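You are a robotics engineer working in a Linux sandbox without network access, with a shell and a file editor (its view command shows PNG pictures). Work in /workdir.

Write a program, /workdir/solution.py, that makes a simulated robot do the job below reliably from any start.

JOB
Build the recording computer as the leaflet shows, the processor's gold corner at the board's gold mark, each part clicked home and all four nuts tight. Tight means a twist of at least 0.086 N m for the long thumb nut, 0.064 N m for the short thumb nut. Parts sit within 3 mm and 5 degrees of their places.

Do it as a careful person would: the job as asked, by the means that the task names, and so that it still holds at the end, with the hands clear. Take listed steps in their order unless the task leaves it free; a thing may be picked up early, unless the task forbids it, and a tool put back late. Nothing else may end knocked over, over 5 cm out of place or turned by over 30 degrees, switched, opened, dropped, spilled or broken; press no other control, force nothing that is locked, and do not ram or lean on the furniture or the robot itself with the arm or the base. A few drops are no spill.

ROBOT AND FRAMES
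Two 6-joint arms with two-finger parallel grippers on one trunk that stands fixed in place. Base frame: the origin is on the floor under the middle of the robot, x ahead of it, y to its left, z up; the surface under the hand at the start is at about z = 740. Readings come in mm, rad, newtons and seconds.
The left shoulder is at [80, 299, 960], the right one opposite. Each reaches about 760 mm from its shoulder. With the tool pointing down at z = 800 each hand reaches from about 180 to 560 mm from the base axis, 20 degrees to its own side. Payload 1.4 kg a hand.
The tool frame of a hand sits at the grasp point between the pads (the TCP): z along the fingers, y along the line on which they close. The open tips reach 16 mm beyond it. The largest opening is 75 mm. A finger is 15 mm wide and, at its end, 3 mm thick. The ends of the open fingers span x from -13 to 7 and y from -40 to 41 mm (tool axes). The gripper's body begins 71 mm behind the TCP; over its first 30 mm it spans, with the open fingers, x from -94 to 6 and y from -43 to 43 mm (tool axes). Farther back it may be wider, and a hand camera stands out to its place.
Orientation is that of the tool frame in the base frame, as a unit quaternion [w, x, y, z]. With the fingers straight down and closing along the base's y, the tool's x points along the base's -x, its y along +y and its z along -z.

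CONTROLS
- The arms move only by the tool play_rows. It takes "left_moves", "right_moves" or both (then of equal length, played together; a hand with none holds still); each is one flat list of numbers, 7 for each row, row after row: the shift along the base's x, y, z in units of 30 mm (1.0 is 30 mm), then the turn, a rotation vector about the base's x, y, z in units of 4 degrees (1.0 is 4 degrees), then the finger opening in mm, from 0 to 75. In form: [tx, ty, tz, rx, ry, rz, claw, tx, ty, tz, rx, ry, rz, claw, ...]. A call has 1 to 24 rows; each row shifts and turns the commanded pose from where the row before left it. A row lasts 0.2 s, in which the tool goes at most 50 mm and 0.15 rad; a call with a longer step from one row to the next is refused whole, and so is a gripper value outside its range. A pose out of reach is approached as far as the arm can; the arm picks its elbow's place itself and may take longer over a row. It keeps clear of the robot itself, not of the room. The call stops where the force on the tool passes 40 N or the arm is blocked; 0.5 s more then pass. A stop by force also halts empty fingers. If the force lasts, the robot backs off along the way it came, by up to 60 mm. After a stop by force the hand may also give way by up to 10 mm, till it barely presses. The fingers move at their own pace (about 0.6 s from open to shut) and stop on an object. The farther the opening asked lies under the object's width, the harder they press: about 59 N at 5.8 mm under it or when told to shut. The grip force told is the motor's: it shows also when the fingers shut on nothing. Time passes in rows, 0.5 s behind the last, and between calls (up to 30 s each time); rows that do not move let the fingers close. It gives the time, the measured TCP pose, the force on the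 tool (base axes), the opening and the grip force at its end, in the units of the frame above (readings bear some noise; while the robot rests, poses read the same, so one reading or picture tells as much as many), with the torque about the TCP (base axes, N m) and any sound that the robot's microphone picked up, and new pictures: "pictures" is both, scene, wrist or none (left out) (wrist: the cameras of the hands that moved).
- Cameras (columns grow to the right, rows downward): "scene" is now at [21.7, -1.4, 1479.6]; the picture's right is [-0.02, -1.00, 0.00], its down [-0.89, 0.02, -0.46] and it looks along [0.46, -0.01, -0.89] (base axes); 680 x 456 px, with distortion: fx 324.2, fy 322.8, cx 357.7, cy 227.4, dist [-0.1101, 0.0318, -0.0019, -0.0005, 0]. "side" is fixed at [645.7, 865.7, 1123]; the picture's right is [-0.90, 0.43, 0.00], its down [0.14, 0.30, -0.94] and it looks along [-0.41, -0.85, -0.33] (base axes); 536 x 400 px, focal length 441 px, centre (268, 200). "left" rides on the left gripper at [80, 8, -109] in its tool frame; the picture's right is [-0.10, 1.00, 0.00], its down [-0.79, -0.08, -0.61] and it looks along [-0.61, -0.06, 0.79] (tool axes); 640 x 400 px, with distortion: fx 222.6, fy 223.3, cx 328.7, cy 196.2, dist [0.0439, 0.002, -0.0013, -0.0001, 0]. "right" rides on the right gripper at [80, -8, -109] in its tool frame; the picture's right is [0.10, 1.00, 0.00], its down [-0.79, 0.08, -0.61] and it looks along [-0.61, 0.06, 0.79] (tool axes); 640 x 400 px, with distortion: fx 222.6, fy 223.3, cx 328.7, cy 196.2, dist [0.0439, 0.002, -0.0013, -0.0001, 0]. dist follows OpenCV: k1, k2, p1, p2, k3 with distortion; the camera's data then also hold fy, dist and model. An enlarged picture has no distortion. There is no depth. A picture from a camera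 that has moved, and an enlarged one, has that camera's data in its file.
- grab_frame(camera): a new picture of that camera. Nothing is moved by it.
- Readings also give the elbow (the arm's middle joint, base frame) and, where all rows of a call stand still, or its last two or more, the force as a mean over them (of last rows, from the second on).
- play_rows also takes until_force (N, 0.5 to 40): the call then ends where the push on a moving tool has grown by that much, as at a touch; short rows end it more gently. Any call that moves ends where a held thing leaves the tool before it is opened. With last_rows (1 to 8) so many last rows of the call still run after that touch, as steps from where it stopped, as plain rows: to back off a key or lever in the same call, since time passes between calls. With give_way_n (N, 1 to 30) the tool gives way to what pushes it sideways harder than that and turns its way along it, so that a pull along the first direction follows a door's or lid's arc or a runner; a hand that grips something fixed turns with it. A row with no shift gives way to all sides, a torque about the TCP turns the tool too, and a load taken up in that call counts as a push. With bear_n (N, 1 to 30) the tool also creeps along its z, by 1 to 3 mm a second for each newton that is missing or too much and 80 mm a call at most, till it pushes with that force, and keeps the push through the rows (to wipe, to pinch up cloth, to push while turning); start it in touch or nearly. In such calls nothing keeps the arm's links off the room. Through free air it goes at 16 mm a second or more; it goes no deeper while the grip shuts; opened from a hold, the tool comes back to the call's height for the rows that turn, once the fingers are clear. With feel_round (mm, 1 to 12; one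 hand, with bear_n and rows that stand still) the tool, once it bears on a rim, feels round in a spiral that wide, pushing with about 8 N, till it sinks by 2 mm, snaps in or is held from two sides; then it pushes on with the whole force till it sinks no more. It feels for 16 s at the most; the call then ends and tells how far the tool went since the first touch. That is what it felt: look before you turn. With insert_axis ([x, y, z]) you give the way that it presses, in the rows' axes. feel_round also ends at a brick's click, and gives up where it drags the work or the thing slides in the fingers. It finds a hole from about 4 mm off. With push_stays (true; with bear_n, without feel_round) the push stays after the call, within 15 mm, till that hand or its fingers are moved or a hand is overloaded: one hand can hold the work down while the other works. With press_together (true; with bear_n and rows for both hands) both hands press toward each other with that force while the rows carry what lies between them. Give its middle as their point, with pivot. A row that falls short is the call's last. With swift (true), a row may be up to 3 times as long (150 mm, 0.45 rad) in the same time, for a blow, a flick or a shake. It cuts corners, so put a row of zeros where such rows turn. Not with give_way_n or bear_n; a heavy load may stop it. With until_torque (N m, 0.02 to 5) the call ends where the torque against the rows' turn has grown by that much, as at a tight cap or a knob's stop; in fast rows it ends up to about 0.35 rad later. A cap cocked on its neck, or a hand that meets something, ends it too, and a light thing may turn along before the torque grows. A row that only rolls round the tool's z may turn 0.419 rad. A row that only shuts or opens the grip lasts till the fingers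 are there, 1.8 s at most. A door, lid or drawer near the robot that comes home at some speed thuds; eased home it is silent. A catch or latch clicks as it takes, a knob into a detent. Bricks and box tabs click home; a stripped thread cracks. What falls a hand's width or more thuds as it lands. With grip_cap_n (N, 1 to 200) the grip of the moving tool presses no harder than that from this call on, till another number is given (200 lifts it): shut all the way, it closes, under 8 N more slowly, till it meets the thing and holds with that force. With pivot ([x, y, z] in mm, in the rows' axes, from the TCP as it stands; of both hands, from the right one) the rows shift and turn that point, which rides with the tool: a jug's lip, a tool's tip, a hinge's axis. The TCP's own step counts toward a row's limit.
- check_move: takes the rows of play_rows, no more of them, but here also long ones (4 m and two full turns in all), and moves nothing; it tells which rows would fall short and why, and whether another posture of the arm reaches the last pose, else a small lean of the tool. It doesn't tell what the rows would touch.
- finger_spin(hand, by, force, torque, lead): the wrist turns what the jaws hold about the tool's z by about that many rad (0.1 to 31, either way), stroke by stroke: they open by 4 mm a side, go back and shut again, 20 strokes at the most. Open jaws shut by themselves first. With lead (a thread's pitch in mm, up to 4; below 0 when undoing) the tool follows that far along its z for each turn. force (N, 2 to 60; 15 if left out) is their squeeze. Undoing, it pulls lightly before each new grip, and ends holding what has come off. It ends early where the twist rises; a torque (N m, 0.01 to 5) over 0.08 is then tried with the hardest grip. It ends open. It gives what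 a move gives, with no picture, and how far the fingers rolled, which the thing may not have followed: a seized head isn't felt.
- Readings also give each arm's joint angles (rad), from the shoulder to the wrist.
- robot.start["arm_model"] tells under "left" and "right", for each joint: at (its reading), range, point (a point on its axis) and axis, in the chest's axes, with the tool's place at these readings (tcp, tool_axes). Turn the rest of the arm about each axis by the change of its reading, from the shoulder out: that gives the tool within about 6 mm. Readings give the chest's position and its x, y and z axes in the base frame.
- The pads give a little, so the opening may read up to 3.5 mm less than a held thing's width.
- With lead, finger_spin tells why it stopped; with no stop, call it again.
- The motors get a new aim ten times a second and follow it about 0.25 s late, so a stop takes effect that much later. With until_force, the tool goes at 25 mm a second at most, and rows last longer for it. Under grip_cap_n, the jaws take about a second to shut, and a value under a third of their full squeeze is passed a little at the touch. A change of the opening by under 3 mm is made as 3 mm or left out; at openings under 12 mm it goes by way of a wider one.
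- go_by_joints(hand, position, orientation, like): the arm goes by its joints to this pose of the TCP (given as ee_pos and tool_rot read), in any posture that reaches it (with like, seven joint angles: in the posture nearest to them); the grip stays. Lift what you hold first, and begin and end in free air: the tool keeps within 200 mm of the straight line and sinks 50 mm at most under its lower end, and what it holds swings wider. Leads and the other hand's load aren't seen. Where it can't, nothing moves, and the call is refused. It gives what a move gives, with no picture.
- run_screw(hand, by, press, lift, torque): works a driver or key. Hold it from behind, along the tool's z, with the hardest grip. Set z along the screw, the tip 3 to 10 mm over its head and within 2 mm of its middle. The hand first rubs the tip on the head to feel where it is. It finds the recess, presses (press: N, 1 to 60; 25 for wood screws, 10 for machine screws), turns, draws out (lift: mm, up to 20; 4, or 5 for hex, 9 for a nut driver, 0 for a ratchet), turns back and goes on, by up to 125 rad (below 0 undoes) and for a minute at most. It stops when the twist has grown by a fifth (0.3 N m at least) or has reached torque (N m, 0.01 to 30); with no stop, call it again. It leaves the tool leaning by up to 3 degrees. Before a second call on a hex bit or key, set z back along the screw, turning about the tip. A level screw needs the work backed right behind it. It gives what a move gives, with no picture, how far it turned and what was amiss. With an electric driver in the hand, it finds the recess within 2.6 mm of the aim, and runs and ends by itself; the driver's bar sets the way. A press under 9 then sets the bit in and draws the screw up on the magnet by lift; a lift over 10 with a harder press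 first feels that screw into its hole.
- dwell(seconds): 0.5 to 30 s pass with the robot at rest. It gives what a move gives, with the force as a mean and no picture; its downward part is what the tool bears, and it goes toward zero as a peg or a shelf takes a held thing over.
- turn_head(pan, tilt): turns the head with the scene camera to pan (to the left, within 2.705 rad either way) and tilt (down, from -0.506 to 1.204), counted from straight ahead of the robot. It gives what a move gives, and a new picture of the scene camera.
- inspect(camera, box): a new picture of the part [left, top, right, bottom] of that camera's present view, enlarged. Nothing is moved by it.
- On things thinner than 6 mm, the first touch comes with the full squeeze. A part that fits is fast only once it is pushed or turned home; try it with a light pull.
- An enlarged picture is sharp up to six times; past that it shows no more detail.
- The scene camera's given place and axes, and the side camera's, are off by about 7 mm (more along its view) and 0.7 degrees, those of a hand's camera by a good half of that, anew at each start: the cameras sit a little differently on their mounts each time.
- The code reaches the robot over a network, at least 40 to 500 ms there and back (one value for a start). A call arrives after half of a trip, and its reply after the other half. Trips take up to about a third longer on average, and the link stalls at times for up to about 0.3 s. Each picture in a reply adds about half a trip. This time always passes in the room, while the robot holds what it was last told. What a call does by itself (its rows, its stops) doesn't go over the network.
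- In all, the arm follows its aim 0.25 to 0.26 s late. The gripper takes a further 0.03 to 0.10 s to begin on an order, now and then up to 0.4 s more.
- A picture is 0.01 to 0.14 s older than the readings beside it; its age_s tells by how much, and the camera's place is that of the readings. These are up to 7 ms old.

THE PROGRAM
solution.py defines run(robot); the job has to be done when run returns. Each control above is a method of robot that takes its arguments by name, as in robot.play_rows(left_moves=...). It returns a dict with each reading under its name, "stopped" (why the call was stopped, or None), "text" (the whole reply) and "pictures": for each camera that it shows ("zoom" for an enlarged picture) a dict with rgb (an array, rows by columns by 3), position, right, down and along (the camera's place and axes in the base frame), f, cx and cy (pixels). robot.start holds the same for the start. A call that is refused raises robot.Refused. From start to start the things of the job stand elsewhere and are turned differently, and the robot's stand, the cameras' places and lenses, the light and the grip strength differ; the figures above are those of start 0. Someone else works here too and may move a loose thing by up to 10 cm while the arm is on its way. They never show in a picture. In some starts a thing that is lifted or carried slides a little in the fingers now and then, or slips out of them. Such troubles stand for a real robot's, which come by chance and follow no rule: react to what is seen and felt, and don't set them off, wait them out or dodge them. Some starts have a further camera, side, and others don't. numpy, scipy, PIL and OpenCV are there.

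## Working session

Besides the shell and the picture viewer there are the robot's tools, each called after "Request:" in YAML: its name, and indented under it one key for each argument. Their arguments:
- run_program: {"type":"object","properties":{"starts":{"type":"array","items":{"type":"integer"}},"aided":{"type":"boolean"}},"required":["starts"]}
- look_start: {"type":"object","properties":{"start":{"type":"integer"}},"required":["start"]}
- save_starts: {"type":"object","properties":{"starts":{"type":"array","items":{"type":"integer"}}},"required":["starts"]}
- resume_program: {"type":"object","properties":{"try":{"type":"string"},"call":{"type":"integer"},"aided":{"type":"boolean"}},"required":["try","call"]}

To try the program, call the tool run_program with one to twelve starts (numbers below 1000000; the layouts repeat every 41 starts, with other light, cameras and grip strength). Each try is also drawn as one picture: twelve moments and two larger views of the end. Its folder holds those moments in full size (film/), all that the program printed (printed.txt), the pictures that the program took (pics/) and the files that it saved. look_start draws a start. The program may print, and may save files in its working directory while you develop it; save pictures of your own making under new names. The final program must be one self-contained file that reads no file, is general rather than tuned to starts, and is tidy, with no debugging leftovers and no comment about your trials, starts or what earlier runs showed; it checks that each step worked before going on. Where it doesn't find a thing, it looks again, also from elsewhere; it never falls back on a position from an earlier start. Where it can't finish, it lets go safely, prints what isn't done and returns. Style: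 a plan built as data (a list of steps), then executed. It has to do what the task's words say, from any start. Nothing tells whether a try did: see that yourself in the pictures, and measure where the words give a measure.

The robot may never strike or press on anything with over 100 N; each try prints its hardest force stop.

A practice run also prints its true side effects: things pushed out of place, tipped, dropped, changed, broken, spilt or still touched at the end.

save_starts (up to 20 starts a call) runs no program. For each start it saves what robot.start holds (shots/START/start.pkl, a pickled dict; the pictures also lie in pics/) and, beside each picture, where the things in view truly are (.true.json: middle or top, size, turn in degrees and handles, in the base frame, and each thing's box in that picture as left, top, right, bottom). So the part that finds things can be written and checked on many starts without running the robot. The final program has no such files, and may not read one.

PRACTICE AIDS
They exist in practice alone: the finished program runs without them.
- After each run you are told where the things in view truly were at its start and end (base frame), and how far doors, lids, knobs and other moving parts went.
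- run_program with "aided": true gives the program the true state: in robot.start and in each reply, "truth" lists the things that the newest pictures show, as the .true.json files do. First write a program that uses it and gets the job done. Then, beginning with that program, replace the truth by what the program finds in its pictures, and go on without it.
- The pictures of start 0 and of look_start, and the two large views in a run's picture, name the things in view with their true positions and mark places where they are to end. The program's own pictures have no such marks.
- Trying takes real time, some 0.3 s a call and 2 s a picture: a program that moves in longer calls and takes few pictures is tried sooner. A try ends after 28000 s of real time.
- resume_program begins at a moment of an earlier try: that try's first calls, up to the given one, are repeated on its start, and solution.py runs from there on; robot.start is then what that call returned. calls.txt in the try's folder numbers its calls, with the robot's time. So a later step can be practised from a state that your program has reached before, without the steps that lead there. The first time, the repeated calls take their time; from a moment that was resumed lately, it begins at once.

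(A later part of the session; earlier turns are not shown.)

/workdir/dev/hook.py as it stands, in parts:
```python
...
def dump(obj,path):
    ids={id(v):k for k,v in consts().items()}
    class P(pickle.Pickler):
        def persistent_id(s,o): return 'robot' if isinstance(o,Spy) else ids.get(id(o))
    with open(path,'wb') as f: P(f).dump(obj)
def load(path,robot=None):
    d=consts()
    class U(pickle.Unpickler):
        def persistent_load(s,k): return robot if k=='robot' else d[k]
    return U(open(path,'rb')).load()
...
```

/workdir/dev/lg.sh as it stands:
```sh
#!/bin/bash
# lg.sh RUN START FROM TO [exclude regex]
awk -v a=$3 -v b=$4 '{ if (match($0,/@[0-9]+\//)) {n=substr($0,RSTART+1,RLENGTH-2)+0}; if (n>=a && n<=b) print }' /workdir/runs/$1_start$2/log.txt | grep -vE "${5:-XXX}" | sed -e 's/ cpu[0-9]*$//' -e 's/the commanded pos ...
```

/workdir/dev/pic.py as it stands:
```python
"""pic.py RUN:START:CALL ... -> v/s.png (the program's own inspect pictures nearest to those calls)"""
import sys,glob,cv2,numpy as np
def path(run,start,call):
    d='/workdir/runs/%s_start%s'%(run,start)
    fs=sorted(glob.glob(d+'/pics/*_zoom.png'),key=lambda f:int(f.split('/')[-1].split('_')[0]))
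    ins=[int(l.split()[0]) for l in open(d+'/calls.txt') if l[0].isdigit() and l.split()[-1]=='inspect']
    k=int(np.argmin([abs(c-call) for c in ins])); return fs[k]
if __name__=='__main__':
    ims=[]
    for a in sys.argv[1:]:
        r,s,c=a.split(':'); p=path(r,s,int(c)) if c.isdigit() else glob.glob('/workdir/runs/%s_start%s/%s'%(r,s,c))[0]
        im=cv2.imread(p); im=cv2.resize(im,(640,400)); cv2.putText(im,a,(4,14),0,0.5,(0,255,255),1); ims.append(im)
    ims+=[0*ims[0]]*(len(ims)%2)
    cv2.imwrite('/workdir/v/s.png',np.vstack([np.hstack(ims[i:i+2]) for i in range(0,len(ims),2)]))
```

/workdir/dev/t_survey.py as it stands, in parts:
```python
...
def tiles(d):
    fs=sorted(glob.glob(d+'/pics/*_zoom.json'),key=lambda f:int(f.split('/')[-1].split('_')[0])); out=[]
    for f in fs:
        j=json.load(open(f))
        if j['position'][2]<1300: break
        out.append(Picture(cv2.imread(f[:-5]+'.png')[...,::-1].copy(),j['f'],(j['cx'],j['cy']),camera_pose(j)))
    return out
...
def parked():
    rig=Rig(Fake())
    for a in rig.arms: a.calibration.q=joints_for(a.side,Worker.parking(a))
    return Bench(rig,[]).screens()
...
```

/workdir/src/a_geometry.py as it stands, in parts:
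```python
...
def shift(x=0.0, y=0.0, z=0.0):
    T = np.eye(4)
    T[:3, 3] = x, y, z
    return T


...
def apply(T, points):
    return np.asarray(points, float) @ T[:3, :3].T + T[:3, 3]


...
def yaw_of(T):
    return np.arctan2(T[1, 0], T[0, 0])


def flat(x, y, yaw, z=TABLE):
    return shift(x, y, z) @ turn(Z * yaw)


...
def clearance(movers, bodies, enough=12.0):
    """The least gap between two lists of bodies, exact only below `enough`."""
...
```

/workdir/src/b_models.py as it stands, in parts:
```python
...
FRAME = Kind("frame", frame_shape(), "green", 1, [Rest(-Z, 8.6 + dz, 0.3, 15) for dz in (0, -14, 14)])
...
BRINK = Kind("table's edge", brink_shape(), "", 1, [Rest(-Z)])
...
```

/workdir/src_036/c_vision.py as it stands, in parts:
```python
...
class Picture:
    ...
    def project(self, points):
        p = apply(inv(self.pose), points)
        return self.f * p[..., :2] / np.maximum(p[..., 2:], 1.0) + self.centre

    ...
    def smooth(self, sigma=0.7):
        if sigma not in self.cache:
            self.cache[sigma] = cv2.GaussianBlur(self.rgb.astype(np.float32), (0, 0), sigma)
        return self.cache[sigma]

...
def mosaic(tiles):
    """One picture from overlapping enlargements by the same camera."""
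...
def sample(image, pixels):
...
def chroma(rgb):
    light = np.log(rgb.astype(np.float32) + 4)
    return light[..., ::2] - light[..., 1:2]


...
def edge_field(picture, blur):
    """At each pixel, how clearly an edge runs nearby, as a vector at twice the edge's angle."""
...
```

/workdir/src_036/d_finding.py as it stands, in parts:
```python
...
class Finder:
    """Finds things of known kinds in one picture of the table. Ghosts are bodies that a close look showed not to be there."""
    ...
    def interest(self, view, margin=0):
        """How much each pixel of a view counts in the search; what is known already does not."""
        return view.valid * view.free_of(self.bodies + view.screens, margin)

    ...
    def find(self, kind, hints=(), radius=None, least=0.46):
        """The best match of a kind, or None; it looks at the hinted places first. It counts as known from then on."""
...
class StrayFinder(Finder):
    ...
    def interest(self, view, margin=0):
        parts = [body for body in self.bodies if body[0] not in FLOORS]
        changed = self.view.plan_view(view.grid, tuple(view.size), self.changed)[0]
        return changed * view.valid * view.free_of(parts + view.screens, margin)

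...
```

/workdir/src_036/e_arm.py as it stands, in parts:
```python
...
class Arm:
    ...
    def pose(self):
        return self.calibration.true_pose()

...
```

```bash
cd /workdir; cat dev/hook.py | head -120; cat dev/t_why.py; cat dev/t_plan.py
```

```text
"""dev helpers: checkpoints, logging"""
import sys; sys.path.append('/workdir/src')
import sys,os,time,pickle,copyreg,hashlib; sys.path.insert(0,'/workdir/dev')
import numpy as np, cv2
cv2.setNumThreads(1)
np.set_printoptions(precision=2,suppress=True,linewidth=170)
import b_models as M
class Spy:
    def __init__(s,robot,n=0): s.r=robot; s.n=n; s.start=robot.start; s.Refused=robot.Refused; s.truth=robot.start.get('truth'); s.t=robot.start.get('time')
    def __getattr__(s,k):
        if k.startswith('__'): raise AttributeError(k)
        def f(**a):
            s.n+=1; r=getattr(s.r,k)(**a)
            if r.get('truth'):
                s.truth=r['truth']
                with open('truth.txt','a') as f: f.write('%d %s\n'%(s.n,'; '.join('%s %s y%s t%s'%(t['name'],t.get('centre'),t.get('yaw'),t.get('tilt')) for t in s.truth)))
            x=[l for l in r['text'].split('\n') if not l.startswith(('left_','right_','left joints','right joints','chest','head','time','truth','stops so far','Picture','picture','zoom'))]
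            if x and k=='play_rows':
                with open('texts.txt','a') as f: f.write('%d %s\n'%(s.n,' | '.join(x)[:400]))
            s.t=r.get('time',s.t); s.last=r
            return r
        return f
def consts():
    d={}
    for k,v in vars(M).items():
        if isinstance(v,(M.Kind,M.Shape)): d[k]=v
        if isinstance(v,M.Kind):
            for i,r in enumerate(v.rests): d['%s.%d'%(k,i)]=r
            d[k+'.shape']=v.shape
    return d
def dump(obj,path):
    ids={id(v):k for k,v in consts().items()}
    class P(pickle.Pickler):
        def persistent_id(s,o): return 'robot' if isinstance(o,Spy) else ids.get(id(o))
    with open(path,'wb') as f: P(f).dump(obj)
def load(path,robot=None):
    d=consts()
    class U(pickle.Unpickler):
        def persistent_load(s,k): return robot if k=='robot' else d[k]
    return U(open(path,'rb')).load()
import glob
def key(r): return '_'.join('%.1f'%v for v in np.r_[r['time'],r['left_ee_pos'],r['right_ee_pos']])
os.makedirs('/workdir/ck',exist_ok=True)
def checkpoint(obj,rig,name=''):
    r=rig.call('dwell',seconds=0.5); dump((obj,rig.robot.n),'/workdir/ck/%s.pkl'%key(r))
def restore(robot):
    if not robot.start.get('time'): return None
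    v=lambda k:np.array(k.split('_'),float); me=v(key(robot.start))
    d,f=min((np.linalg.norm(v(os.path.basename(f)[:-4])-me)-1e-5*(os.path.getmtime(f)-time.time()),f) for f in glob.glob('/workdir/ck/*.pkl'))
    if d>2: print('restore off by',d)
    obj,robot.n=load(f,robot); return obj
src=open('/workdir/dev/meas.py').read()
from c_vision import *
exec(src[src.index('def draw'):src.index('def shows')])
count=[0]
def shot(picture,bodies,name,**k):
    count[0]+=1; cv2.imwrite('o%03d_%s.jpg'%(count[0],name),draw(picture,bodies,**k)[...,::-1])
"""t_why.py LAYOUT KIND [start|seat]: which limit rules out which stance"""
from t_plan import *
from collections import Counter
b=bench(int(sys.argv[1])); where=sys.argv[3] if len(sys.argv)>3 else 'start'
kind,seat,rise=[s for s in STEPS if s[0].name.startswith(sys.argv[2])][int(os.environ.get('N',0))]; t=[t for t in b.things if t.kind is kind][int(os.environ.get('K',0))]
p=Planner(b,t,b.frame.pose@seat,rise); names={id(x.kind.shape):x.kind.name for x in b.things}; names[id(TRUNK)]='trunk'; names[id(TABLE_TOP)]='table'
print(t.middle,np.degrees(yaw_of(t.pose))); rows=[]
for hold in p.holds:
    c=p.costs(hold,where)[0]
    for k in np.flatnonzero(np.isfinite(c)):
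        s=Stance(*hold,p.places[where][0],kind.likenesses[k]); B=s.arm.bodies(s.tool,opening_for(s.grasp,3))
        g=min((clearance([m],[o],12),['f','f','palm','wrist','fore'][i],names[id(o[0])]) for i,m in enumerate(B) for o in p.obstacles)
        rows.append((-min(g[0],s.arm.trunk_gap(s.tool)),s.arm.hand[0],tilt(s),'room %.2f'%s.arm.calibration.room(s.tool),'top %.2f'%s.arm.calibration.room(shift(z=42)@s.tool),'gap %.1f %s-%s'%g,'trunk %.0f'%s.arm.trunk_gap(s.tool),apply(s.grasp.pose,[.7,0,12]).round(),'c%.1f t%.1f b%.1f'%(c[k],p.tightness(s),p.blindness(s))))
for r in sorted(rows,key=lambda r:r[0])[:14]: print(*r[1:])
print(len(rows))
from hook import *
from g_planning import *
import b_models as M
class Fake:
    def __init__(s): s.start=pickle.load(open('/workdir/shots/0/start.pkl','rb'))
K={v.name:v for k,v in vars(M).items() if isinstance(v,Kind)}
STEPS=[(PROCESSOR,shift(0,50,31.4),3),(HEAT_SINK,shift(0,50,36.6),17)]+[(LONG_NUT,shift(x,y,43.3),14) for x,y in STUDS]+[(FAN,shift(0,50,73),5)]+[(MEMORY,shift(x,y,26.5),6) for x,y in MEMORY_SLOTS]+[(CHIP_COOLER,shift(82,-82,26.4),5),(GRAPHICS,shift(*POSTS[0],29),11),(SOUND,shift(*POSTS[1],29),11)]+[(SHORT_NUT,shift(x,y,92),10) for x,y in POSTS]+[(DRIVE,shift(x,y,13)@turn(Z*PI),20) for x,y in BAYS]
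def tilt(s): return int(round(np.degrees(np.arccos(np.clip(-s.tool[2,2],-1,1)))))
def desc(r): return ' '.join('%s%s%d'%(s.arm.hand[0].upper(),'a' if s.in_air else '',tilt(s))+('~%.0f'%np.degrees(s.lean) if s.lean else '') for s in r) if r else 'NONE'
def bench(s):
    b=Bench(Rig(Fake()),[]); b.things=[Thing(K[n],T,K[n].rests[i]) for n,T,i in pickle.load(open('/workdir/dev/found%d.pkl'%s,'rb'))]; b.frame=b.things[0]; b.rim=ConvexHull(np.vstack([t.middle[None] for t in b.things if t.kind is not BRINK]+[apply(b.frame.pose,FRAME.shape.corners[0]*.9)])[:,:2]).equations; return b
if __name__=='__main__':
  for s in eval(sys.argv[1]):
    b=bench(s); b.frame.pose=shift(float(os.environ.get('DX',0)))@b.frame.pose; done=[]; out=[]; t00=time.time()
    for kind,seat,rise in STEPS:
        c=[t for t in b.things if t.kind is kind and t not in done]
        if not c: out.append(kind.name[:3]+' ?'); continue
        t=c[0]; 
        if len(sys.argv)>2 and kind.name[:3] not in sys.argv[2]: t.pose=b.frame.pose@seat; done.append(t); continue
        t0=time.time(); p=Planner(b,t,b.frame.pose@seat,rise); cost,r=p.route()
        out.append('%s %s (%.1f%s)'%(kind.name[:3],desc(r),cost,'' if r else ' %d/%d'%(len(p.ends('start',p.holds)),len(p.ends('seat',p.holds))))+(' %.0fs'%(time.time()-t0) if time.time()-t0>5 else '')); t.pose=b.frame.pose@seat; done.append(t)
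        if kind.folds==0: k=Planner(b,t,t.pose,0).stroke(); out[-1]+=' tw '+('%s/%.0f'%(desc([k[0]]),np.degrees(k[1])) if k else 'NONE')
    print(s,b.frame.pose[:2,3].round(),round(np.degrees(yaw_of(b.frame.pose))),'%.0fs'%(time.time()-t00),' | '.join(out),flush=True)
```

```bash
cd /workdir/dev; cat ck.py | head -30; cat > t_draw.py <<'E'
from hook import *
from i_job import *
import glob,re
def ckpt(run,start,call):
    """checkpoint of a run at a call"""
    t=None
    for l in open('/workdir/runs/%s_start%s/log.txt'%(run,start),errors='ignore'):
        m=re.match(r'=====.*@(\d+)/(\d+)',l)
        if m and int(m[1])<=call: n,t=int(m[1]),int(m[2])
    t0=os.path.getmtime('/workdir/runs/%s_start%s/solution.py'%(run,start)); t1=os.path.getmtime('/workdir/runs/%s_start%s/log.txt'%(run,start))
    for f in glob.glob('/workdir/ck/*.pkl'):
        if abs(float(os.path.basename(f).split('_')[0])-t)<=0.51 and t0-10<os.path.getmtime(f)<t1+10:
            (w,left),k=load(f)
            if k==n: return w,left
if __name__=='__main__':
  for s,c in ((2,442),(3,487),(23,414),(24,328),(27,391)):
    w,left=ckpt('039',s,c); b=w.bench
    print(s,b.frame.pose[:2,3],np.degrees(yaw_of(b.frame.pose)))
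    for t in b.things[1:]:
        if t.seat is None and t.kind is not BRINK:
            g=[clearance([(FRAME.shape,shift(d)@b.frame.pose)],[t.body],60) for d in (0,12,24,36)]
            if min(g)<14: print('   ',t.kind.name,t.middle,np.round(g,1))
E
python t_draw.py
```

```text
from hook import *
from i_job import *
import re
def ck(run,start,call):
    """worker at the last checkpoint at or before call"""
    L=[(int(m[1]),float(m[2]),l) for l in open('/workdir/runs/%s_start%d/log.txt'%(run,start)) if l.startswith('=====') for m in [re.search(r'@(\d+)/(\d+)',l)]]
    n,t,l=[e for e in L if e[0]<=call][-1]
    t0=os.path.getmtime('/workdir/runs/%s_start%d/log.txt'%(run,start))
    for f in sorted(glob.glob('/workdir/ck/*.pkl'),key=lambda f:abs(os.path.getmtime(f)-t0)):
        if abs(float(os.path.basename(f).split('_')[0])-t)<0.6:
            (w,left),m=load(f,None)
            if m==n: print(l.strip()); return w,(PLAN[-left] if isinstance(left,int) else next_step(w,[PLAN[k] for k in left]))
def place(arm,T):
    q=arm.calibration.joints(T); R=tool_pose(arm.side,q)
    arm.rig.readings[arm.hand+'_ee_pos']=R[:3,3]; arm.rig.readings[arm.hand+'_tool_rot']=np.roll(Rotation.from_matrix(R[:3,:3]).as_quat(),1); arm.update()
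2 [312.92 146.44] -93.93675421193777
    pin board [293.48 -67.4  750.01] [-1.5 -1.5 -1.4 -0.6]
3 [326.93 135.6 ] -4.086895917198031
    leaflet [660.62 193.12 899.92] [37.9 25.9 14.2  4.8]
23 [321.01  54.7 ] 2.0240001963014254
    long nut [337.61  53.39 758.48] [-1.9 -1.9 -1.9 -1.9]
24 [369.75  79.45] 165.73188933147276
    leaflet [698.27  53.29 899.89] [39.4 27.8 16.1  8.6]
    long nut [373.69 -21.45 758.47] [-3.9 -4.3 -4.9 -5. ]
27 [370.36  19.8 ] -2.115964344036077
    leaflet [701.85  37.88 899.8 ] [38.8 26.9 14.9  5.1]
    pin board [ 295.85 -129.89  750.  ] [0.3 0.7 1.2 1.6]
```

```bash
cd /workdir; grep -n "^def \|^class \|    def " src/c_vision.py src/a_geometry.py | cut -c1-150; sed -n '/^def measure_edges/,/^def locate/p' src/c_vision.py | head -5; awk '/^def fit\(/,/^def chroma/' src/c_vision.py | head -80
```

```text
src/c_vision.py:6:def camera_pose(shot):
src/c_vision.py:11:class Picture:
src/c_vision.py:14:    def __init__(self, rgb, f, centre, pose, screens=()):
src/c_vision.py:23:    def cut(self, points, grain=0.0):
src/c_vision.py:37:    def from_above(self, xs, ys, z, cell):
src/c_vision.py:50:    def free_of(self, bodies, margin=0):
src/c_vision.py:61:    def eye(self):
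src/c_vision.py:64:    def project(self, points):
src/c_vision.py:68:    def rays(self, pixels):
src/c_vision.py:72:    def on_level(self, pixels, z):
src/c_vision.py:76:    def inside(self, pixels, border=3):
src/c_vision.py:79:    def grain(self, points):
src/c_vision.py:83:    def slopes(self, points):
src/c_vision.py:89:    def smooth(self, sigma=0.7):
src/c_vision.py:94:    def plan_view(self, grid, size, image=None):
src/c_vision.py:106:def mosaic(tiles):
src/c_vision.py:125:def sample(image, pixels):
src/c_vision.py:134:def rigid_slopes(points, pivot):
src/c_vision.py:141:def spread(degrees, mm):
src/c_vision.py:146:def spread_in(frame, pose, degrees, mm):
src/c_vision.py:155:def texture(rgb, sigma):
src/c_vision.py:161:class Chart:
src/c_vision.py:164:    def __init__(self, pictures, frame, xs, ys, z, cell, patch):
src/c_vision.py:179:    def forget(self, picture, bodies):
src/c_vision.py:184:    def points(self, cells):
src/c_vision.py:188:    def cells(self, points):
src/c_vision.py:191:    def patches(self, picture, bodies, most):
src/c_vision.py:207:    def matches(self, picture, cells, reach):
src/c_vision.py:237:def locate(picture, charts, bodies, reach, degrees, mm):
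src/c_vision.py:248:        def misfit():
src/c_vision.py:275:def contrast(change, level):
src/c_vision.py:282:def visible_edges(picture, shape, pose, bodies):
src/c_vision.py:294:def edge_offsets(picture, points, tangents, reach):
src/c_vision.py:317:def fit(shape, pose, pictures, bodies, prior, reaches=(3, 1.5, 0.8), guess=None):
src/c_vision.py:351:def chroma(rgb):
src/c_vision.py:356:def likeness(rgb, wood, colour):
src/c_vision.py:366:def edge_field(picture, blur):
src/c_vision.py:378:def hunt(picture, wood, shape, poses, radius, cell, interest):
src/c_vision.py:397:        def mark(points, layer, values):
src/c_vision.py:417:def recognise(pictures, shape, pose, bodies, prior):
src/c_vision.py:445:def colour_share(picture, wood, shape, pose, bodies):
src/a_geometry.py:25:class Trouble(Exception):
src/a_geometry.py:29:class Astray(Trouble):
src/a_geometry.py:33:class Unseen(Astray):
src/a_geometry.py:39:def shift(x=0.0, y=0.0, z=0.0):
src/a_geometry.py:45:def turn(vector):
src/a_geometry.py:51:def turn_of(T):
src/a_geometry.py:55:def at(T, point):
src/a_geometry.py:62:def axes(x, y, z, point=(0, 0, 0)):
src/a_geometry.py:68:def inv(T):
src/a_geometry.py:72:def apply(T, points):
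src/a_geometry.py:76:def nudged(T, step):
src/a_geometry.py:81:def about(point, T):
src/a_geometry.py:86:def step_to(A, B):
src/a_geometry.py:90:def apart(A, B):
src/a_geometry.py:96:def unit(v):
src/a_geometry.py:100:def yaw_of(T):
src/a_geometry.py:104:def flat(x, y, yaw, z=TABLE):
src/a_geometry.py:108:def downward(yaw, tilt=0.0, point=(0, 0, 0)):
src/a_geometry.py:113:def swing(a, b):
src/a_geometry.py:120:class Shape:
src/a_geometry.py:126:    def __init__(self, spacing=2.5):
src/a_geometry.py:135:    def _along(self, a, b, least=1):
src/a_geometry.py:139:    def line(self, a, b, weight=1.0):
src/a_geometry.py:148:    def loop(self, corners, weight=1.0):
src/a_geometry.py:153:    def rect(self, xs, ys, z, weight=1.0):
src/a_geometry.py:156:    def ring(self, x, y, z, radius, weight=1.0):
src/a_geometry.py:166:    def solid(self, corners):
src/a_geometry.py:181:    def box(self, xs, ys, zs, top=1.0, sides=1.0, foot=1.0):
src/a_geometry.py:189:    def rod(self, x, y, radius, zs, top=1.0, sides=1.0, foot=1.0):
src/a_geometry.py:197:    def paint(self, colour, xs, ys, zs, count=5):
src/a_geometry.py:201:    def dots(self, colour, points):
src/a_geometry.py:205:    def outline(self, eye):
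src/a_geometry.py:213:    def hides(self, eye, points, margin=-0.1):
src/a_geometry.py:230:    def distance(self, points, enough):
src/a_geometry.py:239:    def ball(self):
src/a_geometry.py:246:def hidden(bodies, eye, points, margin=-0.1):
src/a_geometry.py:255:def clearance(movers, bodies, enough=12.0):
def fit(shape, pose, pictures, bodies, prior, reaches=(3, 1.5, 0.8), guess=None):
    """Moves a shape onto its edges. Gives the pose, the share of its edges that were found, and the information."""
    guess = pose if guess is None else guess
    share, information = 0.0, prior
    for reach in reaches:
        seen = [(p, *visible_edges(p, shape, pose, bodies)[1:]) for p in pictures]
        seen = [(p, apply(inv(pose), points), tangents, weights) for p, points, tangents, weights in seen if len(points) > 3]
        if not seen:
            return pose, 0.0, prior
        for _ in range(3):
            columns = []
            for picture, local, tangents, weights in seen:
                points = apply(pose, local)
                ways, offsets, clear = edge_offsets(picture, points, tangents, reach)
                J = np.einsum("ni,nij->nj", ways, rigid_slopes(points, pose[:3, 3]))
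                columns.append((J, offsets, clear, weights, picture.grain(points) + 0.15))
            J, offsets, clear, weights, grain = (np.concatenate(c) for c in zip(*columns))
            step = np.zeros(6)
            for scale in (0.8, 0.5, 0.3, 0.3):
                scale = np.maximum(scale * reach, 0.7 * grain)
                trust = weights * clear / (1 + ((offsets - J @ step) / scale) ** 2) ** 2 / (grain + 0.3 * scale) ** 2
                information = J.T @ (J * trust[:, None]) + prior
                step = np.linalg.solve(information, J.T @ (trust * offsets) + prior @ step_to(pose, guess))
            pose = nudged(pose, step)
            share = (weights * clear * np.exp(-((offsets - J @ step) / (1.3 * grain)) ** 2)).sum() / weights.sum()
    return pose, share, information


# ---------------------------------------------------------------- searching for shapes

HUES = {"red": (-8, 26, 0.35), "orange": (-53, 15, 0.5), "gold": (-82, 16, 0.5), "green": (186, 28, 0.17),
        "blue": (130, 26, 0.38), "purple": (67, 25, 0.35)}


def chroma(rgb):
```

```bash
cd /workdir; sed -n '273,316p;415,454p' src/c_vision.py; sed -n '104,119p;226,264p' src/a_geometry.py; cat dev/t_survey.py
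```

```text
# ---------------------------------------------------------------- fitting shapes to the edges in pictures

def contrast(change, level):
    """Strength of a change of colour; a change of hue counts more than one of light."""
    change = change / (level + 20)
    light = change.mean(-1, keepdims=True)
    return np.sqrt(light[..., 0] ** 2 + 4 * ((change - light) ** 2).sum(-1))


def visible_edges(picture, shape, pose, bodies):
    """Indices into the shape's outline, points, directions and weights of the edges that the picture should show."""
    rows = shape.outline(apply(inv(pose), picture.eye))
    points, tangents = apply(pose, rows[:, :3]), rows[:, 3:6] @ pose[:3, :3].T
    keep = np.flatnonzero(picture.inside(picture.project(points))
                          & (abs((tangents * unit(points - picture.eye)).sum(1)) < 0.95))
    keep = keep[~hidden([(shape, pose)], picture.eye, points[keep])]
    keep = keep[~hidden(bodies, picture.eye, points[keep])]
    keep = keep[~hidden(picture.screens, picture.eye, points[keep], 0.5)]
    return keep, points[keep], tangents[keep], rows[keep, 7]


def edge_offsets(picture, points, tangents, reach):
    """For each edge point: the way across it, how far off (mm) the likeliest edge in the picture lies, how clear it is."""
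    grain = picture.grain(points)
    slopes = picture.slopes(points)
    along = unit(np.einsum("nij,nj->ni", slopes, tangents))
    across = along[:, ::-1] * [-1, 1]
    span = np.clip(reach / grain, 2.0, 40.0)
    steps = np.linspace(-1, 1, 25 if span.max() < 10 else 61)
    gap = (span * (steps[1] - steps[0]))[:, None]
    pixels = picture.project(points)[:, None] + across[:, None] * (span[:, None] * steps)[..., None]
    image = picture.smooth()
    before, after = (sum(sample(image, pixels + (0.7 * s * across + t * along)[:, None]) for t in (-2, 0, 2)) / 3
                     for s in (-1, 1))
    strength = contrast(after - before, (before + after).mean(1, keepdims=True) / 2)
    left, middle, right = strength[:, :-2], strength[:, 1:-1], strength[:, 2:]
    clear = middle ** 2 / (middle ** 2 + 0.07 ** 2) * ((middle >= left) & (middle >= right))
    best = (clear * middle ** 0.3 * np.exp(-1.2 * steps[1:-1] ** 2)).argmax(1)[:, None]
    left, middle, right, clear = (np.take_along_axis(a, best, 1) for a in (left, middle, right, clear))
    fine = np.clip((right - left) / (2 * np.maximum(2 * middle - left - right, 1e-6)), -1, 1)
    offsets = (span[:, None] * steps[best + 1] + fine * gap)[:, 0]
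    return np.einsum("ni,nij->nj", across, slopes) * grain[:, None], offsets * grain, clear[:, 0]




def recognise(pictures, shape, pose, bodies, prior):
    """Tries many poses that the prior allows and fits the likeliest. Gives the best and the share of its edges found."""
    steps = np.random.default_rng(0).normal(size=(4000, 6)) @ np.linalg.cholesky(np.linalg.inv(prior)).T
    turns = Rotation.from_rotvec(steps[:, :3]).as_matrix().transpose(0, 2, 1)
    scores, tracks = np.zeros(len(steps)), []
    for picture in pictures:
        _, points, tangents, weights = visible_edges(picture, shape, pose, bodies)
        if len(points) < 8:
            continue
        along = unit(np.einsum("nij,nj->ni", picture.slopes(points), tangents))
        stamp = np.c_[along[:, 0] ** 2 - along[:, 1] ** 2, 2 * along[:, 0] * along[:, 1]] * weights[:, None]
        skip = 1 + len(points) // 160
        grain = picture.grain(points).mean()
        field = edge_field(picture, round(max(0.5 / grain, 1.0), 1))
        pixels = np.concatenate([picture.project((points[::skip] - pose[:3, 3]) @ turns[k] + pose[:3, 3] + steps[k, None, 3:])
                                 .astype(np.float32) for k in np.split(np.arange(len(steps)), 8)])
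        scores += skip * (sample(field, pixels) * stamp[::skip]).sum((1, 2))
        tracks.append(pixels[:, ::4] * np.float32(grain))
    if not tracks:
        return pose, 0.0
    tries, tracks = [], np.concatenate(tracks, 1)
    for _ in range(4):
        best = scores.argmax()
        tries.append(fit(shape, nudged(pose, steps[best]), pictures, bodies, prior, (1.6, 0.8), pose)[:2])
        scores[abs(tracks - tracks[best]).max((1, 2)) < 1.5] = -np.inf
    return max(tries, key=lambda entry: entry[1] - 0.004 * step_to(pose, entry[0]) @ prior @ step_to(pose, entry[0]))


def colour_share(picture, wood, shape, pose, bodies):
    """How well the picture shows the shape's colours where they should be."""
    shares = []
    for colour, spots in shape.spots.items():
        points = apply(pose, spots)
        points = points[picture.inside(picture.project(points))]
        points = points[~hidden([(shape, pose)] + bodies + picture.screens, picture.eye, points)]
        if len(points) > 2:
            shares.append(likeness(sample(picture.smooth(), picture.project(points)), wood, colour).mean())
    return np.mean(shares) if shares else 0.5
def flat(x, y, yaw, z=TABLE):
    return shift(x, y, z) @ turn(Z * yaw)


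def downward(yaw, tilt=0.0, point=(0, 0, 0)):
    """A tool that points down, tipped forward by a tilt."""
    return at(turn(Z * yaw) @ turn(Y * (PI - tilt)), point)


def swing(a, b):
    """The least turn that takes direction a to direction b."""
    return turn(unit(np.cross(a, b)) * np.arccos(np.clip(unit(a) @ unit(b), -1, 1)))


# ---------------------------------------------------------------- shapes

                leave = np.where(rate > 0, meet, np.inf).min(1)
                hidden[near] = (enter < leave) & (enter < length[near] - 0.2)
        return hidden

    def distance(self, points, enough):
        """The least distance from points to the shape, exact only below `enough`."""
        least = enough
        for planes, middle, size in self.solids:
            near = points[((points - middle) ** 2).sum(1) < (size + max(least, 0)) ** 2]
            if len(near):
                least = min(least, (near @ planes[:, :3].T + planes[:, 3]).max(1).min())
        return least

    def ball(self):
        if not hasattr(self, "_ball"):
            middle = (self.wire.max(0) + self.wire.min(0)) / 2
            self._ball = middle, norm(self.wire - middle, axis=1).max()
        return self._ball


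def hidden(bodies, eye, points, margin=-0.1):
    """Which points are hidden by any of the bodies, given as (shape, pose)."""
    result = np.zeros(len(points), bool)
    for shape, T in bodies:
        back = inv(T)
        result |= shape.hides(apply(back, eye), apply(back, points), margin)
    return result


def clearance(movers, bodies, enough=12.0):
    """The least gap between two lists of bodies, exact only below `enough`."""
    least = enough
    for (a, A), (b, B) in itertools.product(movers, bodies):
        (middle_a, size_a), (middle_b, size_b) = a.ball(), b.ball()
        if norm(apply(A, middle_a) - apply(B, middle_b)) < size_a + size_b + least:
            T = inv(B) @ A
            least = b.distance(apply(T, a.wire), least)
            least = a.distance(apply(inv(T), b.wire), least)
    return least
"""t_survey.py RUN:START ... : first survey from a run's pictures"""
from hook import *
from i_job import *
import json,re
NAMES={'frame':'open computer frame','fan':'cooling fan','long nut':'long thumb nut','short nut':'short thumb nut'}
def tiles(d):
    fs=sorted(glob.glob(d+'/pics/*_zoom.json'),key=lambda f:int(f.split('/')[-1].split('_')[0])); out=[]
    for f in fs:
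        j=json.load(open(f))
        if j['position'][2]<1300: break
        out.append(Picture(cv2.imread(f[:-5]+'.png')[...,::-1].copy(),j['f'],(j['cx'],j['cy']),camera_pose(j)))
    return out
def truth(d):
    T={}
    for l in open(d+'/truth.txt'):
        if int(l.split()[0])>8: break
        for e in l.split(' ',1)[1].strip().split('; '):
            m=re.match(r'(.*) \[(.*)\] y(\S+) t(\S+)',e); T[(m[1],m[2])]=(m[1],np.array(eval(m[2])),m[3],m[4])
    return list(T.values())
class Fake:
    def __init__(s): s.start=pickle.load(open('/workdir/shots/0/start.pkl','rb'))
def parked():
    rig=Rig(Fake())
    for a in rig.arms: a.calibration.q=joints_for(a.side,Worker.parking(a))
    return Bench(rig,[]).screens()
class R:
    arms=[]
    def call(s,*a,**k): return {'pictures':{'scene':s.shot}}
def bench_of(d):
    t=tiles(d); M=mosaic(t); M.screens=parked(); r=R(); P=t[0].pose
    r.shot=dict(position=P[:3,3],right=P[:3,0],down=P[:3,1],along=P[:3,2])
    b=Bench(r,PARTS); b.panorama=lambda:M; b.survey(); del b.panorama
    return b,M
if __name__=='__main__':
  ims=[]
  for a in sys.argv[1:]:
    run,s=a.split(':'); d='/workdir/runs/%s_start%s'%(run,s); t0=time.time(); b,M=bench_of(d); tr=truth(d); out=[]
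    off=np.r_[[t for t in tr if 'frame' in t[0]][0][1][:2]-apply(b.frame.pose,[18,0,0])[:2],0]
    for x in b.things[1:]:
        k=x.kind; c=[t for t in tr if t[0]==NAMES.get(k.name,k.name)]; e=''
        if c:
            t=min(c,key=lambda t:norm(x.middle+off-t[1])); dd=norm(x.middle+off-t[1]); tilt=np.degrees(np.arccos(np.clip(x.pose[2,2],-1,1)))
            if (dd>17 and not(k is DRIVE and 30<dd<42)) or abs(tilt-float(t[3]))>6: e=' ERR(%.0f,%.0f/%s at %s)'%(dd,tilt,t[3],x.middle.round())
        if e or 0<x.score<0.55 or k is LONG_NUT: out.append('%s %.2f%s'%(k.name,x.score,e))
    print(s,'%.0fs'%(time.time()-t0),[k.name for k in b.missing()],', '.join(out),flush=True)
    pickle.dump([(x.kind.name,x.pose,x.kind.rests.index(x.rest) if x.rest in x.kind.rests else 0) for x in b.things],open('found%d.pkl'%(int(s)%41),'wb'))
    c=M.cut(np.array([[130,-600,740],[130,-120,740],[480,-120,740],[480,-600,740]]),0.7); ims.append(cv2.resize(draw(c,b.bodies()),(480,400)))
  ims=ims[:6]; ims+=[0*ims[0]]*(-len(ims)%3); cv2.imwrite('/workdir/v/s%s.png'%os.environ.get('O',''),np.vstack([np.hstack(ims[i:i+3]) for i in range(0,len(ims),3)])[...,::-1])
```

```bash
cd /workdir/dev; ls ../runs/039_start24/o03[0-2]*; python pic.py 039:25:o0346_8sight.jpg 039:25:o0314_6seek.jpg '039:24:o0308*sight.jpg' '039:24:o0308*seek.jpg'; cd ..;  W=170 dev/lg.sh 039 24 303 327 "look|views|frame " | head -20; W=170 dev/lg.sh 039 24 140 150 "look|views|frame " | head -8;  grep -a -o "^[0-9]* \|long thumb nut [^;]*" runs/039_start24/truth.txt | paste -s | sed 's/\t\([0-9]* \)\t/\n\1/g' | sed -n '1p;20p;60p;100p' | cut -c1-200
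```

```text
../runs/039_start24/o0302_5measure.jpg
../runs/039_start24/o0302_6measure.jpg
../runs/039_start24/o0308_7sight.jpg
../runs/039_start24/o0308_8seek.jpg
../runs/039_start24/o0326_9survey.jpg
===== screw on long nut 2 @303/503
route 0.0 ['r0', 'r0'] @303/503
 travel left 32 [ 215. 560. 1000.] tilt 9 @303/503
 travel right 22 [ 316.1 -279. 821. ] tilt 0 @305/514
 sight long nut [((0.06), (0.23)), ((-0.03), (0.03))] 0 [0.1 0.0 2.4|0.2 -20.7 -0.1]
 stray long nut [(0.55), (0.24), (0.21), (0.31), (0.29), (0.34)] ((0.55), array([ 245.4, -240.9, 746.7]), array([ 1. , 0. , -0.1]), 0)
 seek long nut ((0.55), '[18.2 85.8 23.7|-93.2 37.5 5.4]')
TROUBLE Astray the long nut is not as it was seen @308/520
 travel right 22 [ 215. -560. 1000.] tilt 9 @308/520
 brink 0.00 212.0
 stray long nut [(0.33), (0.41), (0.32), (0.35), (0.49), (0.21)] ((0.49), array([373.7, -21.5, 758.5]), array([ 1. , 0. , -0.1]), 10)
survey [('sound card', (0.57)), ('long nut', (0.49)), ('card rack', (0.28))] missing [] @326/539
route inf @326/539
TROUBLE Trouble the long nut cannot be brought to its place as it lies @326/539
route inf @326/539
TROUBLE Trouble the long nut cannot be brought to its place as it lies @326/539
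route inf @326/539
TROUBLE Trouble the long nut cannot be brought to its place as it lies @326/539
FAILED screw on long nut 2 @326/539
===== screw on long nut 1 @140/201
route 0.0 ['l0', 'l0'] @140/201
 travel right 35 [ 215. -560. 1000.] tilt 9 @140/201
 travel left 40 [ 212.7 -130.9 821. ] tilt 0 @142/215
 sight long nut [((0.79), (0.79)), ((0.37), (0.38))] 0 [0.0 -0.0 -10.7|0.3 0.2 -0.2]
 sight long nut [((0.77), (0.78)), ((0.35), (0.39))] 0 [0.1 0.1 -1.5|-0.1 -0.3 -0.2]
 approach 15 34 [ 0.9 -1.2 0.8] [-0.2 -0.3 0.3|-0.7 -0.6 2.0]
1 	long thumb nut [217.0, -128.0, 763.0] y23.0 t0	long thumb nut [250.0, -239.0, 748.0] y93.0 t86
20 long thumb nut [217.0, -128.0, 763.0] y23.0 t0	long thumb nut [250.0, -239.0, 748.0] y93.0 t86
60 long thumb nut [217.0, -128.0, 763.0] y23.0 t0	long thumb nut [250.0, -239.0, 748.0] y93.0 t86
100 long thumb nut [217.0, -128.0, 763.0] y23.0 t0	long thumb nut [250.0, -239.0, 748.0] y93.0 t86
```

View /workdir/v/s.png

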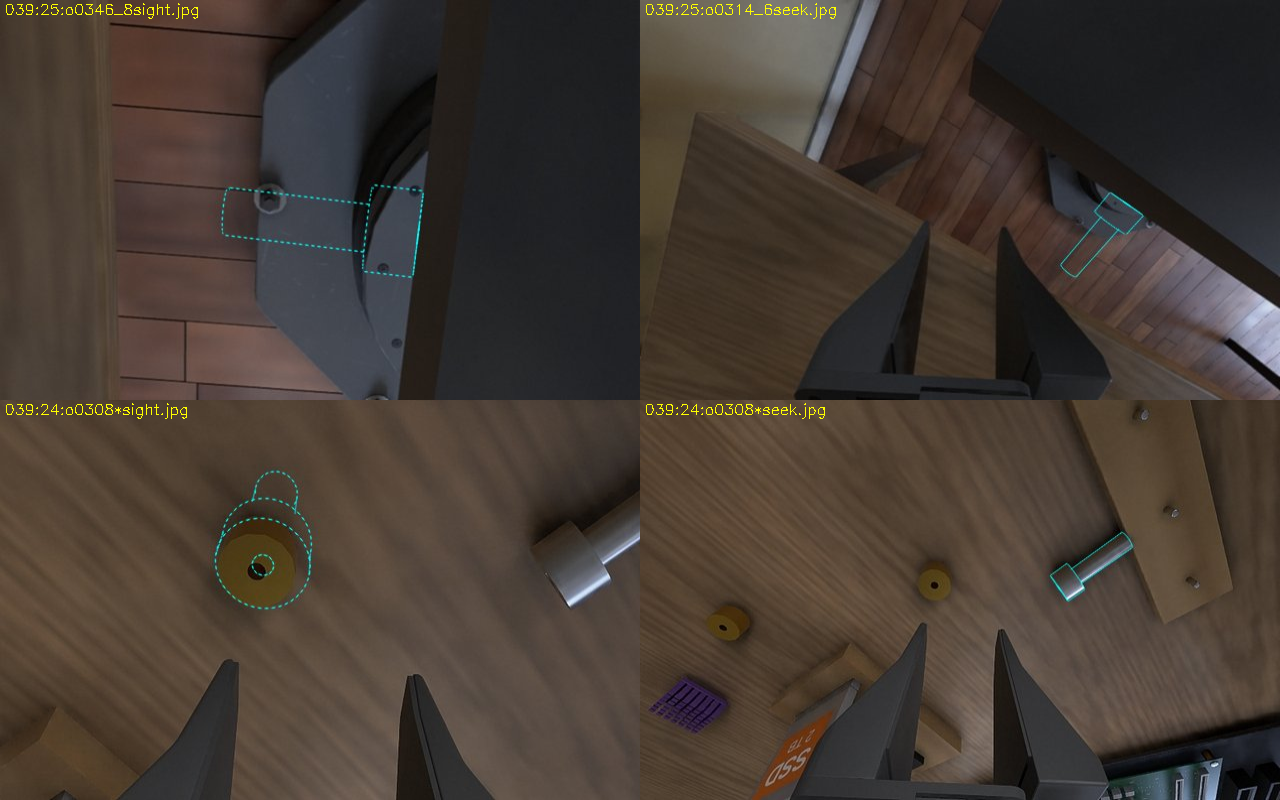

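```bash
cd /workdir/dev; cat t_brink.py; ls -d ../runs/03[0-9]_start* | sed 's/.*runs\///' | tr '\n' ' '; sed -n '37,60p;349,376p' ../src/c_vision.py
```

```text
from t_survey import *
import d_finding
d_finding.LOG=lambda *a: print(*a,end=' | ')
ims=[]
for a in sys.argv[1:]:
    run,s=a.split(':'); d='/workdir/runs/%s_start%s'%(run,s); t=tiles(d); M=mosaic(t); M.screens=[(TRUNK,np.eye(4))]
    f=Finder(M,[]); fr=f.find(FRAME); B=flat(*fr.pose[:2,3],yaw_of(fr.pose)); M.pose=B@inv(fr.pose)@M.pose
    f=Finder(M,[(FRAME.shape,B)]); print(s,end=' '); th=f.brink(Thing(FRAME,B,FRAME.rests[0])); print()
    v=f.view; im=(255*(v.rgb/255.)**.7).astype(np.uint8); free=v.free_of(v.screens,4); im[(cv2.morphologyEx(free,cv2.MORPH_GRADIENT,np.ones((2,2)))>0)]=(255,0,0)
    for u in v.project(apply(th.pose,np.outer(np.arange(-650,700,20),Y))): cv2.circle(im,tuple(int(k) for k in u),1,(0,255,255),-1)
    im=np.ascontiguousarray(np.rot90(im[:,:100])); cv2.putText(im,s,(4,14),0,0.5,(255,255,0),1); ims.append(im)
ims+=[0*ims[0]]*(len(ims)%2); cv2.imwrite('/workdir/v/s.png',np.vstack([np.hstack(ims[i:i+2]) for i in range(0,len(ims),2)])[...,::-1])
030_start0 030_start1 030_start2 030_start3 030_start4 030_start5 030_start6 030_start8 031_start0 031_start1 031_start4 032_start0 032_start1 032_start10 032_start11 032_start2 032_start3 032_start4 032_start5 032_start6 032_start7 032_start8 032_start9 033_start10 033_start11 033_start12 033_start13 033_start14 033_start15 033_start16 033_start17 033_start18 033_start19 033_start8 033_start9 034_start14 034_start15 034_start16 034_start18 035_start10 035_start11 035_start12 035_start13 035_start14 035_start15 035_start16 035_start17 035_start18 035_start19 035_start8 035_start9 036_start19 037_start0 039_start2 039_start20 039_start21 039_start22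 039_start23 039_start24 039_start25 039_start26 039_start27 039_start28 039_start29 039_start3     def from_above(self, xs, ys, z, cell):
        """The picture as it would be with the camera turned straight down, showing a rectangle at height z."""
        size = int((xs[1] - xs[0]) / cell), int((ys[1] - ys[0]) / cell)
        part = self.cut(np.array(list(itertools.product(xs, ys, [z]))), 0.7 * cell)
        if part is None:
            return None
        grid = shift(xs[0], ys[1], z) @ np.diag([cell, -cell, 1, 1])
        laid, valid = part.plan_view(grid, size)
        centre = (self.eye[0] - xs[0]) / cell, (ys[1] - self.eye[1]) / cell
        view = Picture(laid, (self.eye[2] - z) / cell, centre, axes(X, -Y, -Z, self.eye), self.screens)
        view.grid, view.valid = grid, cv2.erode(valid, np.ones((5, 5)))
        return view

    def free_of(self, bodies, margin=0):
        """A mask of the pixels where none of the bodies shows."""
        mask = np.zeros(self.size[::-1], np.uint8)
        for shape, T in bodies:
            for corners in shape.corners:
                points = apply(T, corners)
                if apply(inv(self.pose), points)[:, 2].min() > 5:
                    cv2.fillConvexPoly(mask, cv2.convexHull(self.project(points).astype(np.int32)), 1)
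        return 1 - cv2.dilate(mask, np.ones((2 * margin + 1,) * 2))

    @property


def chroma(rgb):
    light = np.log(rgb.astype(np.float32) + 4)
    return light[..., ::2] - light[..., 1:2]


def likeness(rgb, wood, colour):
    """From 0 to 1: how much each pixel has a colour, given the chroma of the wood as this camera sees it."""
    a, b = np.moveaxis(chroma(rgb) - np.float32(wood), -1, 0)
    if colour == "grey":
        return np.clip((0.77 * b - 0.64 * a - 0.07) / 0.1, 0, 1) * np.clip((0.3 - np.hypot(a + 0.2, b - 0.25)) / 0.08, 0, 1)
    hue, width, least = HUES[colour]
    off = abs((np.degrees(np.arctan2(b - 0.14, a + 0.12)) - hue + 180) % 360 - 180)
    return np.clip((width - off) / 5 + 0.5, 0, 1) * np.clip((np.hypot(a + 0.12, b - 0.14) - least) / 0.1, 0, 1)


def edge_field(picture, blur):
    """At each pixel, how clearly an edge runs nearby, as a vector at twice the edge's angle."""
    image = picture.smooth(0.8)
    level = image.mean(2, keepdims=True) + 20
    changes = [cv2.Sobel(image, -1, dx, 1 - dx) / level / 4 for dx in (1, 0)]
    gx, gy = (np.dstack([g.mean(2), 2 * (g - g.mean(2, keepdims=True))]) for g in changes)
    xx, yy, xy = (gx * gx).sum(2), (gy * gy).sum(2), (gx * gy).sum(2)
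    field = np.dstack([yy - xx, -2 * xy]) / (xx + yy + 0.13 ** 2)[..., None]
    field = cv2.GaussianBlur(field, (0, 0), blur) * max(1.0, 1.1 * blur)
    return field / np.maximum(norm(field, axis=2, keepdims=True), 1)
```

```bash
cd /workdir/dev; cat > t_b2.py <<'E'
from t_survey import *
import d_finding
RUNS=['032:%d'%s for s in (0,1,4,5,6,7)]+['035:%d'%s for s in range(8,20)]+['039:%d'%s for s in [2,3]+list(range(20,30))]
os.makedirs('/workdir/mos',exist_ok=True)
def cached(a):
    run,s=a.split(':'); p='/workdir/mos/%s.pkl'%s
    if not os.path.exists(p):
        t=tiles('/workdir/runs/%s_start%s'%(run,s)); M=mosaic(t); M.screens=parked()
        f=Finder(M,[]); fr=f.find(FRAME); B=flat(*fr.pose[:2,3],yaw_of(fr.pose)); M.pose=B@inv(fr.pose)@M.pose
        M.cache={}; M.rgb=cv2.imencode('.png',M.rgb)[1]; dump((M,B),p)
    M,B=load(p); M.rgb=cv2.imdecode(M.rgb,1); return M,B
if __name__=='__main__':
  ims=[]
  for a in RUNS:
    M,B=cached(a); f=Finder(M,[(FRAME.shape,B)]); v=f.view
    field, free = edge_field(v, 1.0)[..., 0], f.interest(v, 4).astype(np.float32)
    xs=np.arange(200,300,2.0); yaws=rad(np.arange(-3,3.1,0.3))
    poses = [flat(x, 0, yaw) for x in xs for yaw in yaws]
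    line=np.outer(np.arange(-550, 551, 10), Y)
    pix=lambda d:v.project(np.array([apply(T, line+d*X) for T in poses]))
    p0=pix(0); sc = sample(-field * free, p0).sum(1) / np.maximum(sample(free, p0).sum(1), 60)
    ch=chroma(v.smooth(1.5)); odd=np.clip(norm(ch-f.wood,axis=2)/0.15,0,1).astype(np.float32)
    w=sample(free,pix(-8)); st=(sample(odd,pix(-8))*w-sample(odd,pix(8))*w).sum(1)/np.maximum(w.sum(1),60)
    k=sc.argmax(); j=st.argmax(); print(a,'edge %.2f x%.0f step there %.2f'%(sc[k],poses[k][0,3],st[k]),' best step %.2f x%.0f yaw%.1f'%(st[j],poses[j][0,3],np.degrees(yaw_of(poses[j]))),flush=True)
    im=(255*(v.rgb/255.)**.7).astype(np.uint8); im=np.ascontiguousarray(np.rot90(im[:,20:80])); cv2.putText(im,a,(4,14),0,0.5,(255,255,0),1); ims.append(im)
  ims+=[0*ims[0]]*(len(ims)%2); cv2.imwrite('/workdir/v/s.png',np.vstack([np.hstack(ims[i:i+2]) for i in range(0,len(ims),2)])[...,::-1])
E
time python t_b2.py
```

```text
032:0 edge 0.35 x226 step there -0.19  best step 0.22 x292 yaw-2.1
032:1 edge 0.77 x230 step there 0.66  best step 0.80 x226 yaw0.3
032:4 edge 0.21 x268 step there -0.04  best step 0.12 x232 yaw3.0
032:5 edge 0.36 x218 step there 0.07  best step 0.14 x276 yaw-3.0
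032:6 edge 0.38 x214 step there -0.22  best step 0.20 x254 yaw-3.0
032:7 edge 0.55 x234 step there 0.32  best step 0.59 x226 yaw0.3
035:8 edge 0.70 x236 step there 0.76  best step 0.86 x232 yaw0.0
035:9 edge 0.84 x200 step there 0.03  best step 0.67 x208 yaw0.3
035:10 edge 0.21 x298 step there 0.07  best step 0.20 x232 yaw-3.0
035:11 edge 0.79 x202 step there -0.01  best step 0.45 x208 yaw0.0
035:12 edge 0.27 x290 step there 0.04  best step 0.15 x222 yaw-1.8
035:13 edge 0.67 x226 step there 0.58  best step 0.74 x222 yaw1.2
035:14 edge 0.58 x278 step there 0.54  best step 0.72 x274 yaw0.0
035:15 edge 0.69 x200 step there 0.00  best step 0.23 x208 yaw-0.3
035:16 edge 0.39 x268 step there 0.12  best step 0.23 x272 yaw0.9
035:17 edge 0.27 x200 step there 0.06  best step 0.09 x290 yaw-3.0
035:18 edge 0.72 x282 step there 0.55  best step 0.82 x278 yaw0.3
035:19 edge 0.32 x206 step there 0.05  best step 0.13 x258 yaw-1.8
039:2 edge 0.32 x224 step there 0.13  best step 0.24 x244 yaw-1.5
039:3 edge 0.21 x280 step there -0.12  best step 0.15 x286 yaw0.0
039:20 edge 0.27 x206 step there -0.15  best step 0.11 x216 yaw-2.7
039:21 edge 0.27 x200 step there 0.00  best step 0.14 x296 yaw0.3
039:22 edge 0.67 x228 step there 0.57  best step 0.75 x224 yaw0.9
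039:23 edge 0.18 x252 step there -0.11  best step 0.14 x298 yaw-0.3
039:24 edge 0.24 x292 step there -0.03  best step 0.25 x234 yaw-1.5
039:25 edge 0.51 x224 step there 0.19  best step 0.47 x216 yaw0.3
039:26 edge 0.76 x232 step there 0.61  best step 0.79 x226 yaw0.3
039:27 edge 0.58 x200 step there -0.00  best step 0.20 x242 yaw-3.0
039:28 edge 0.52 x200 step there -0.01  best step 0.18 x232 yaw-3.0
039:29 edge 0.36 x216 step there 0.17  best step 0.21 x240 yaw-3.0
real	4m0.615s
user	3m58.396s
sys	0m0.893s
```

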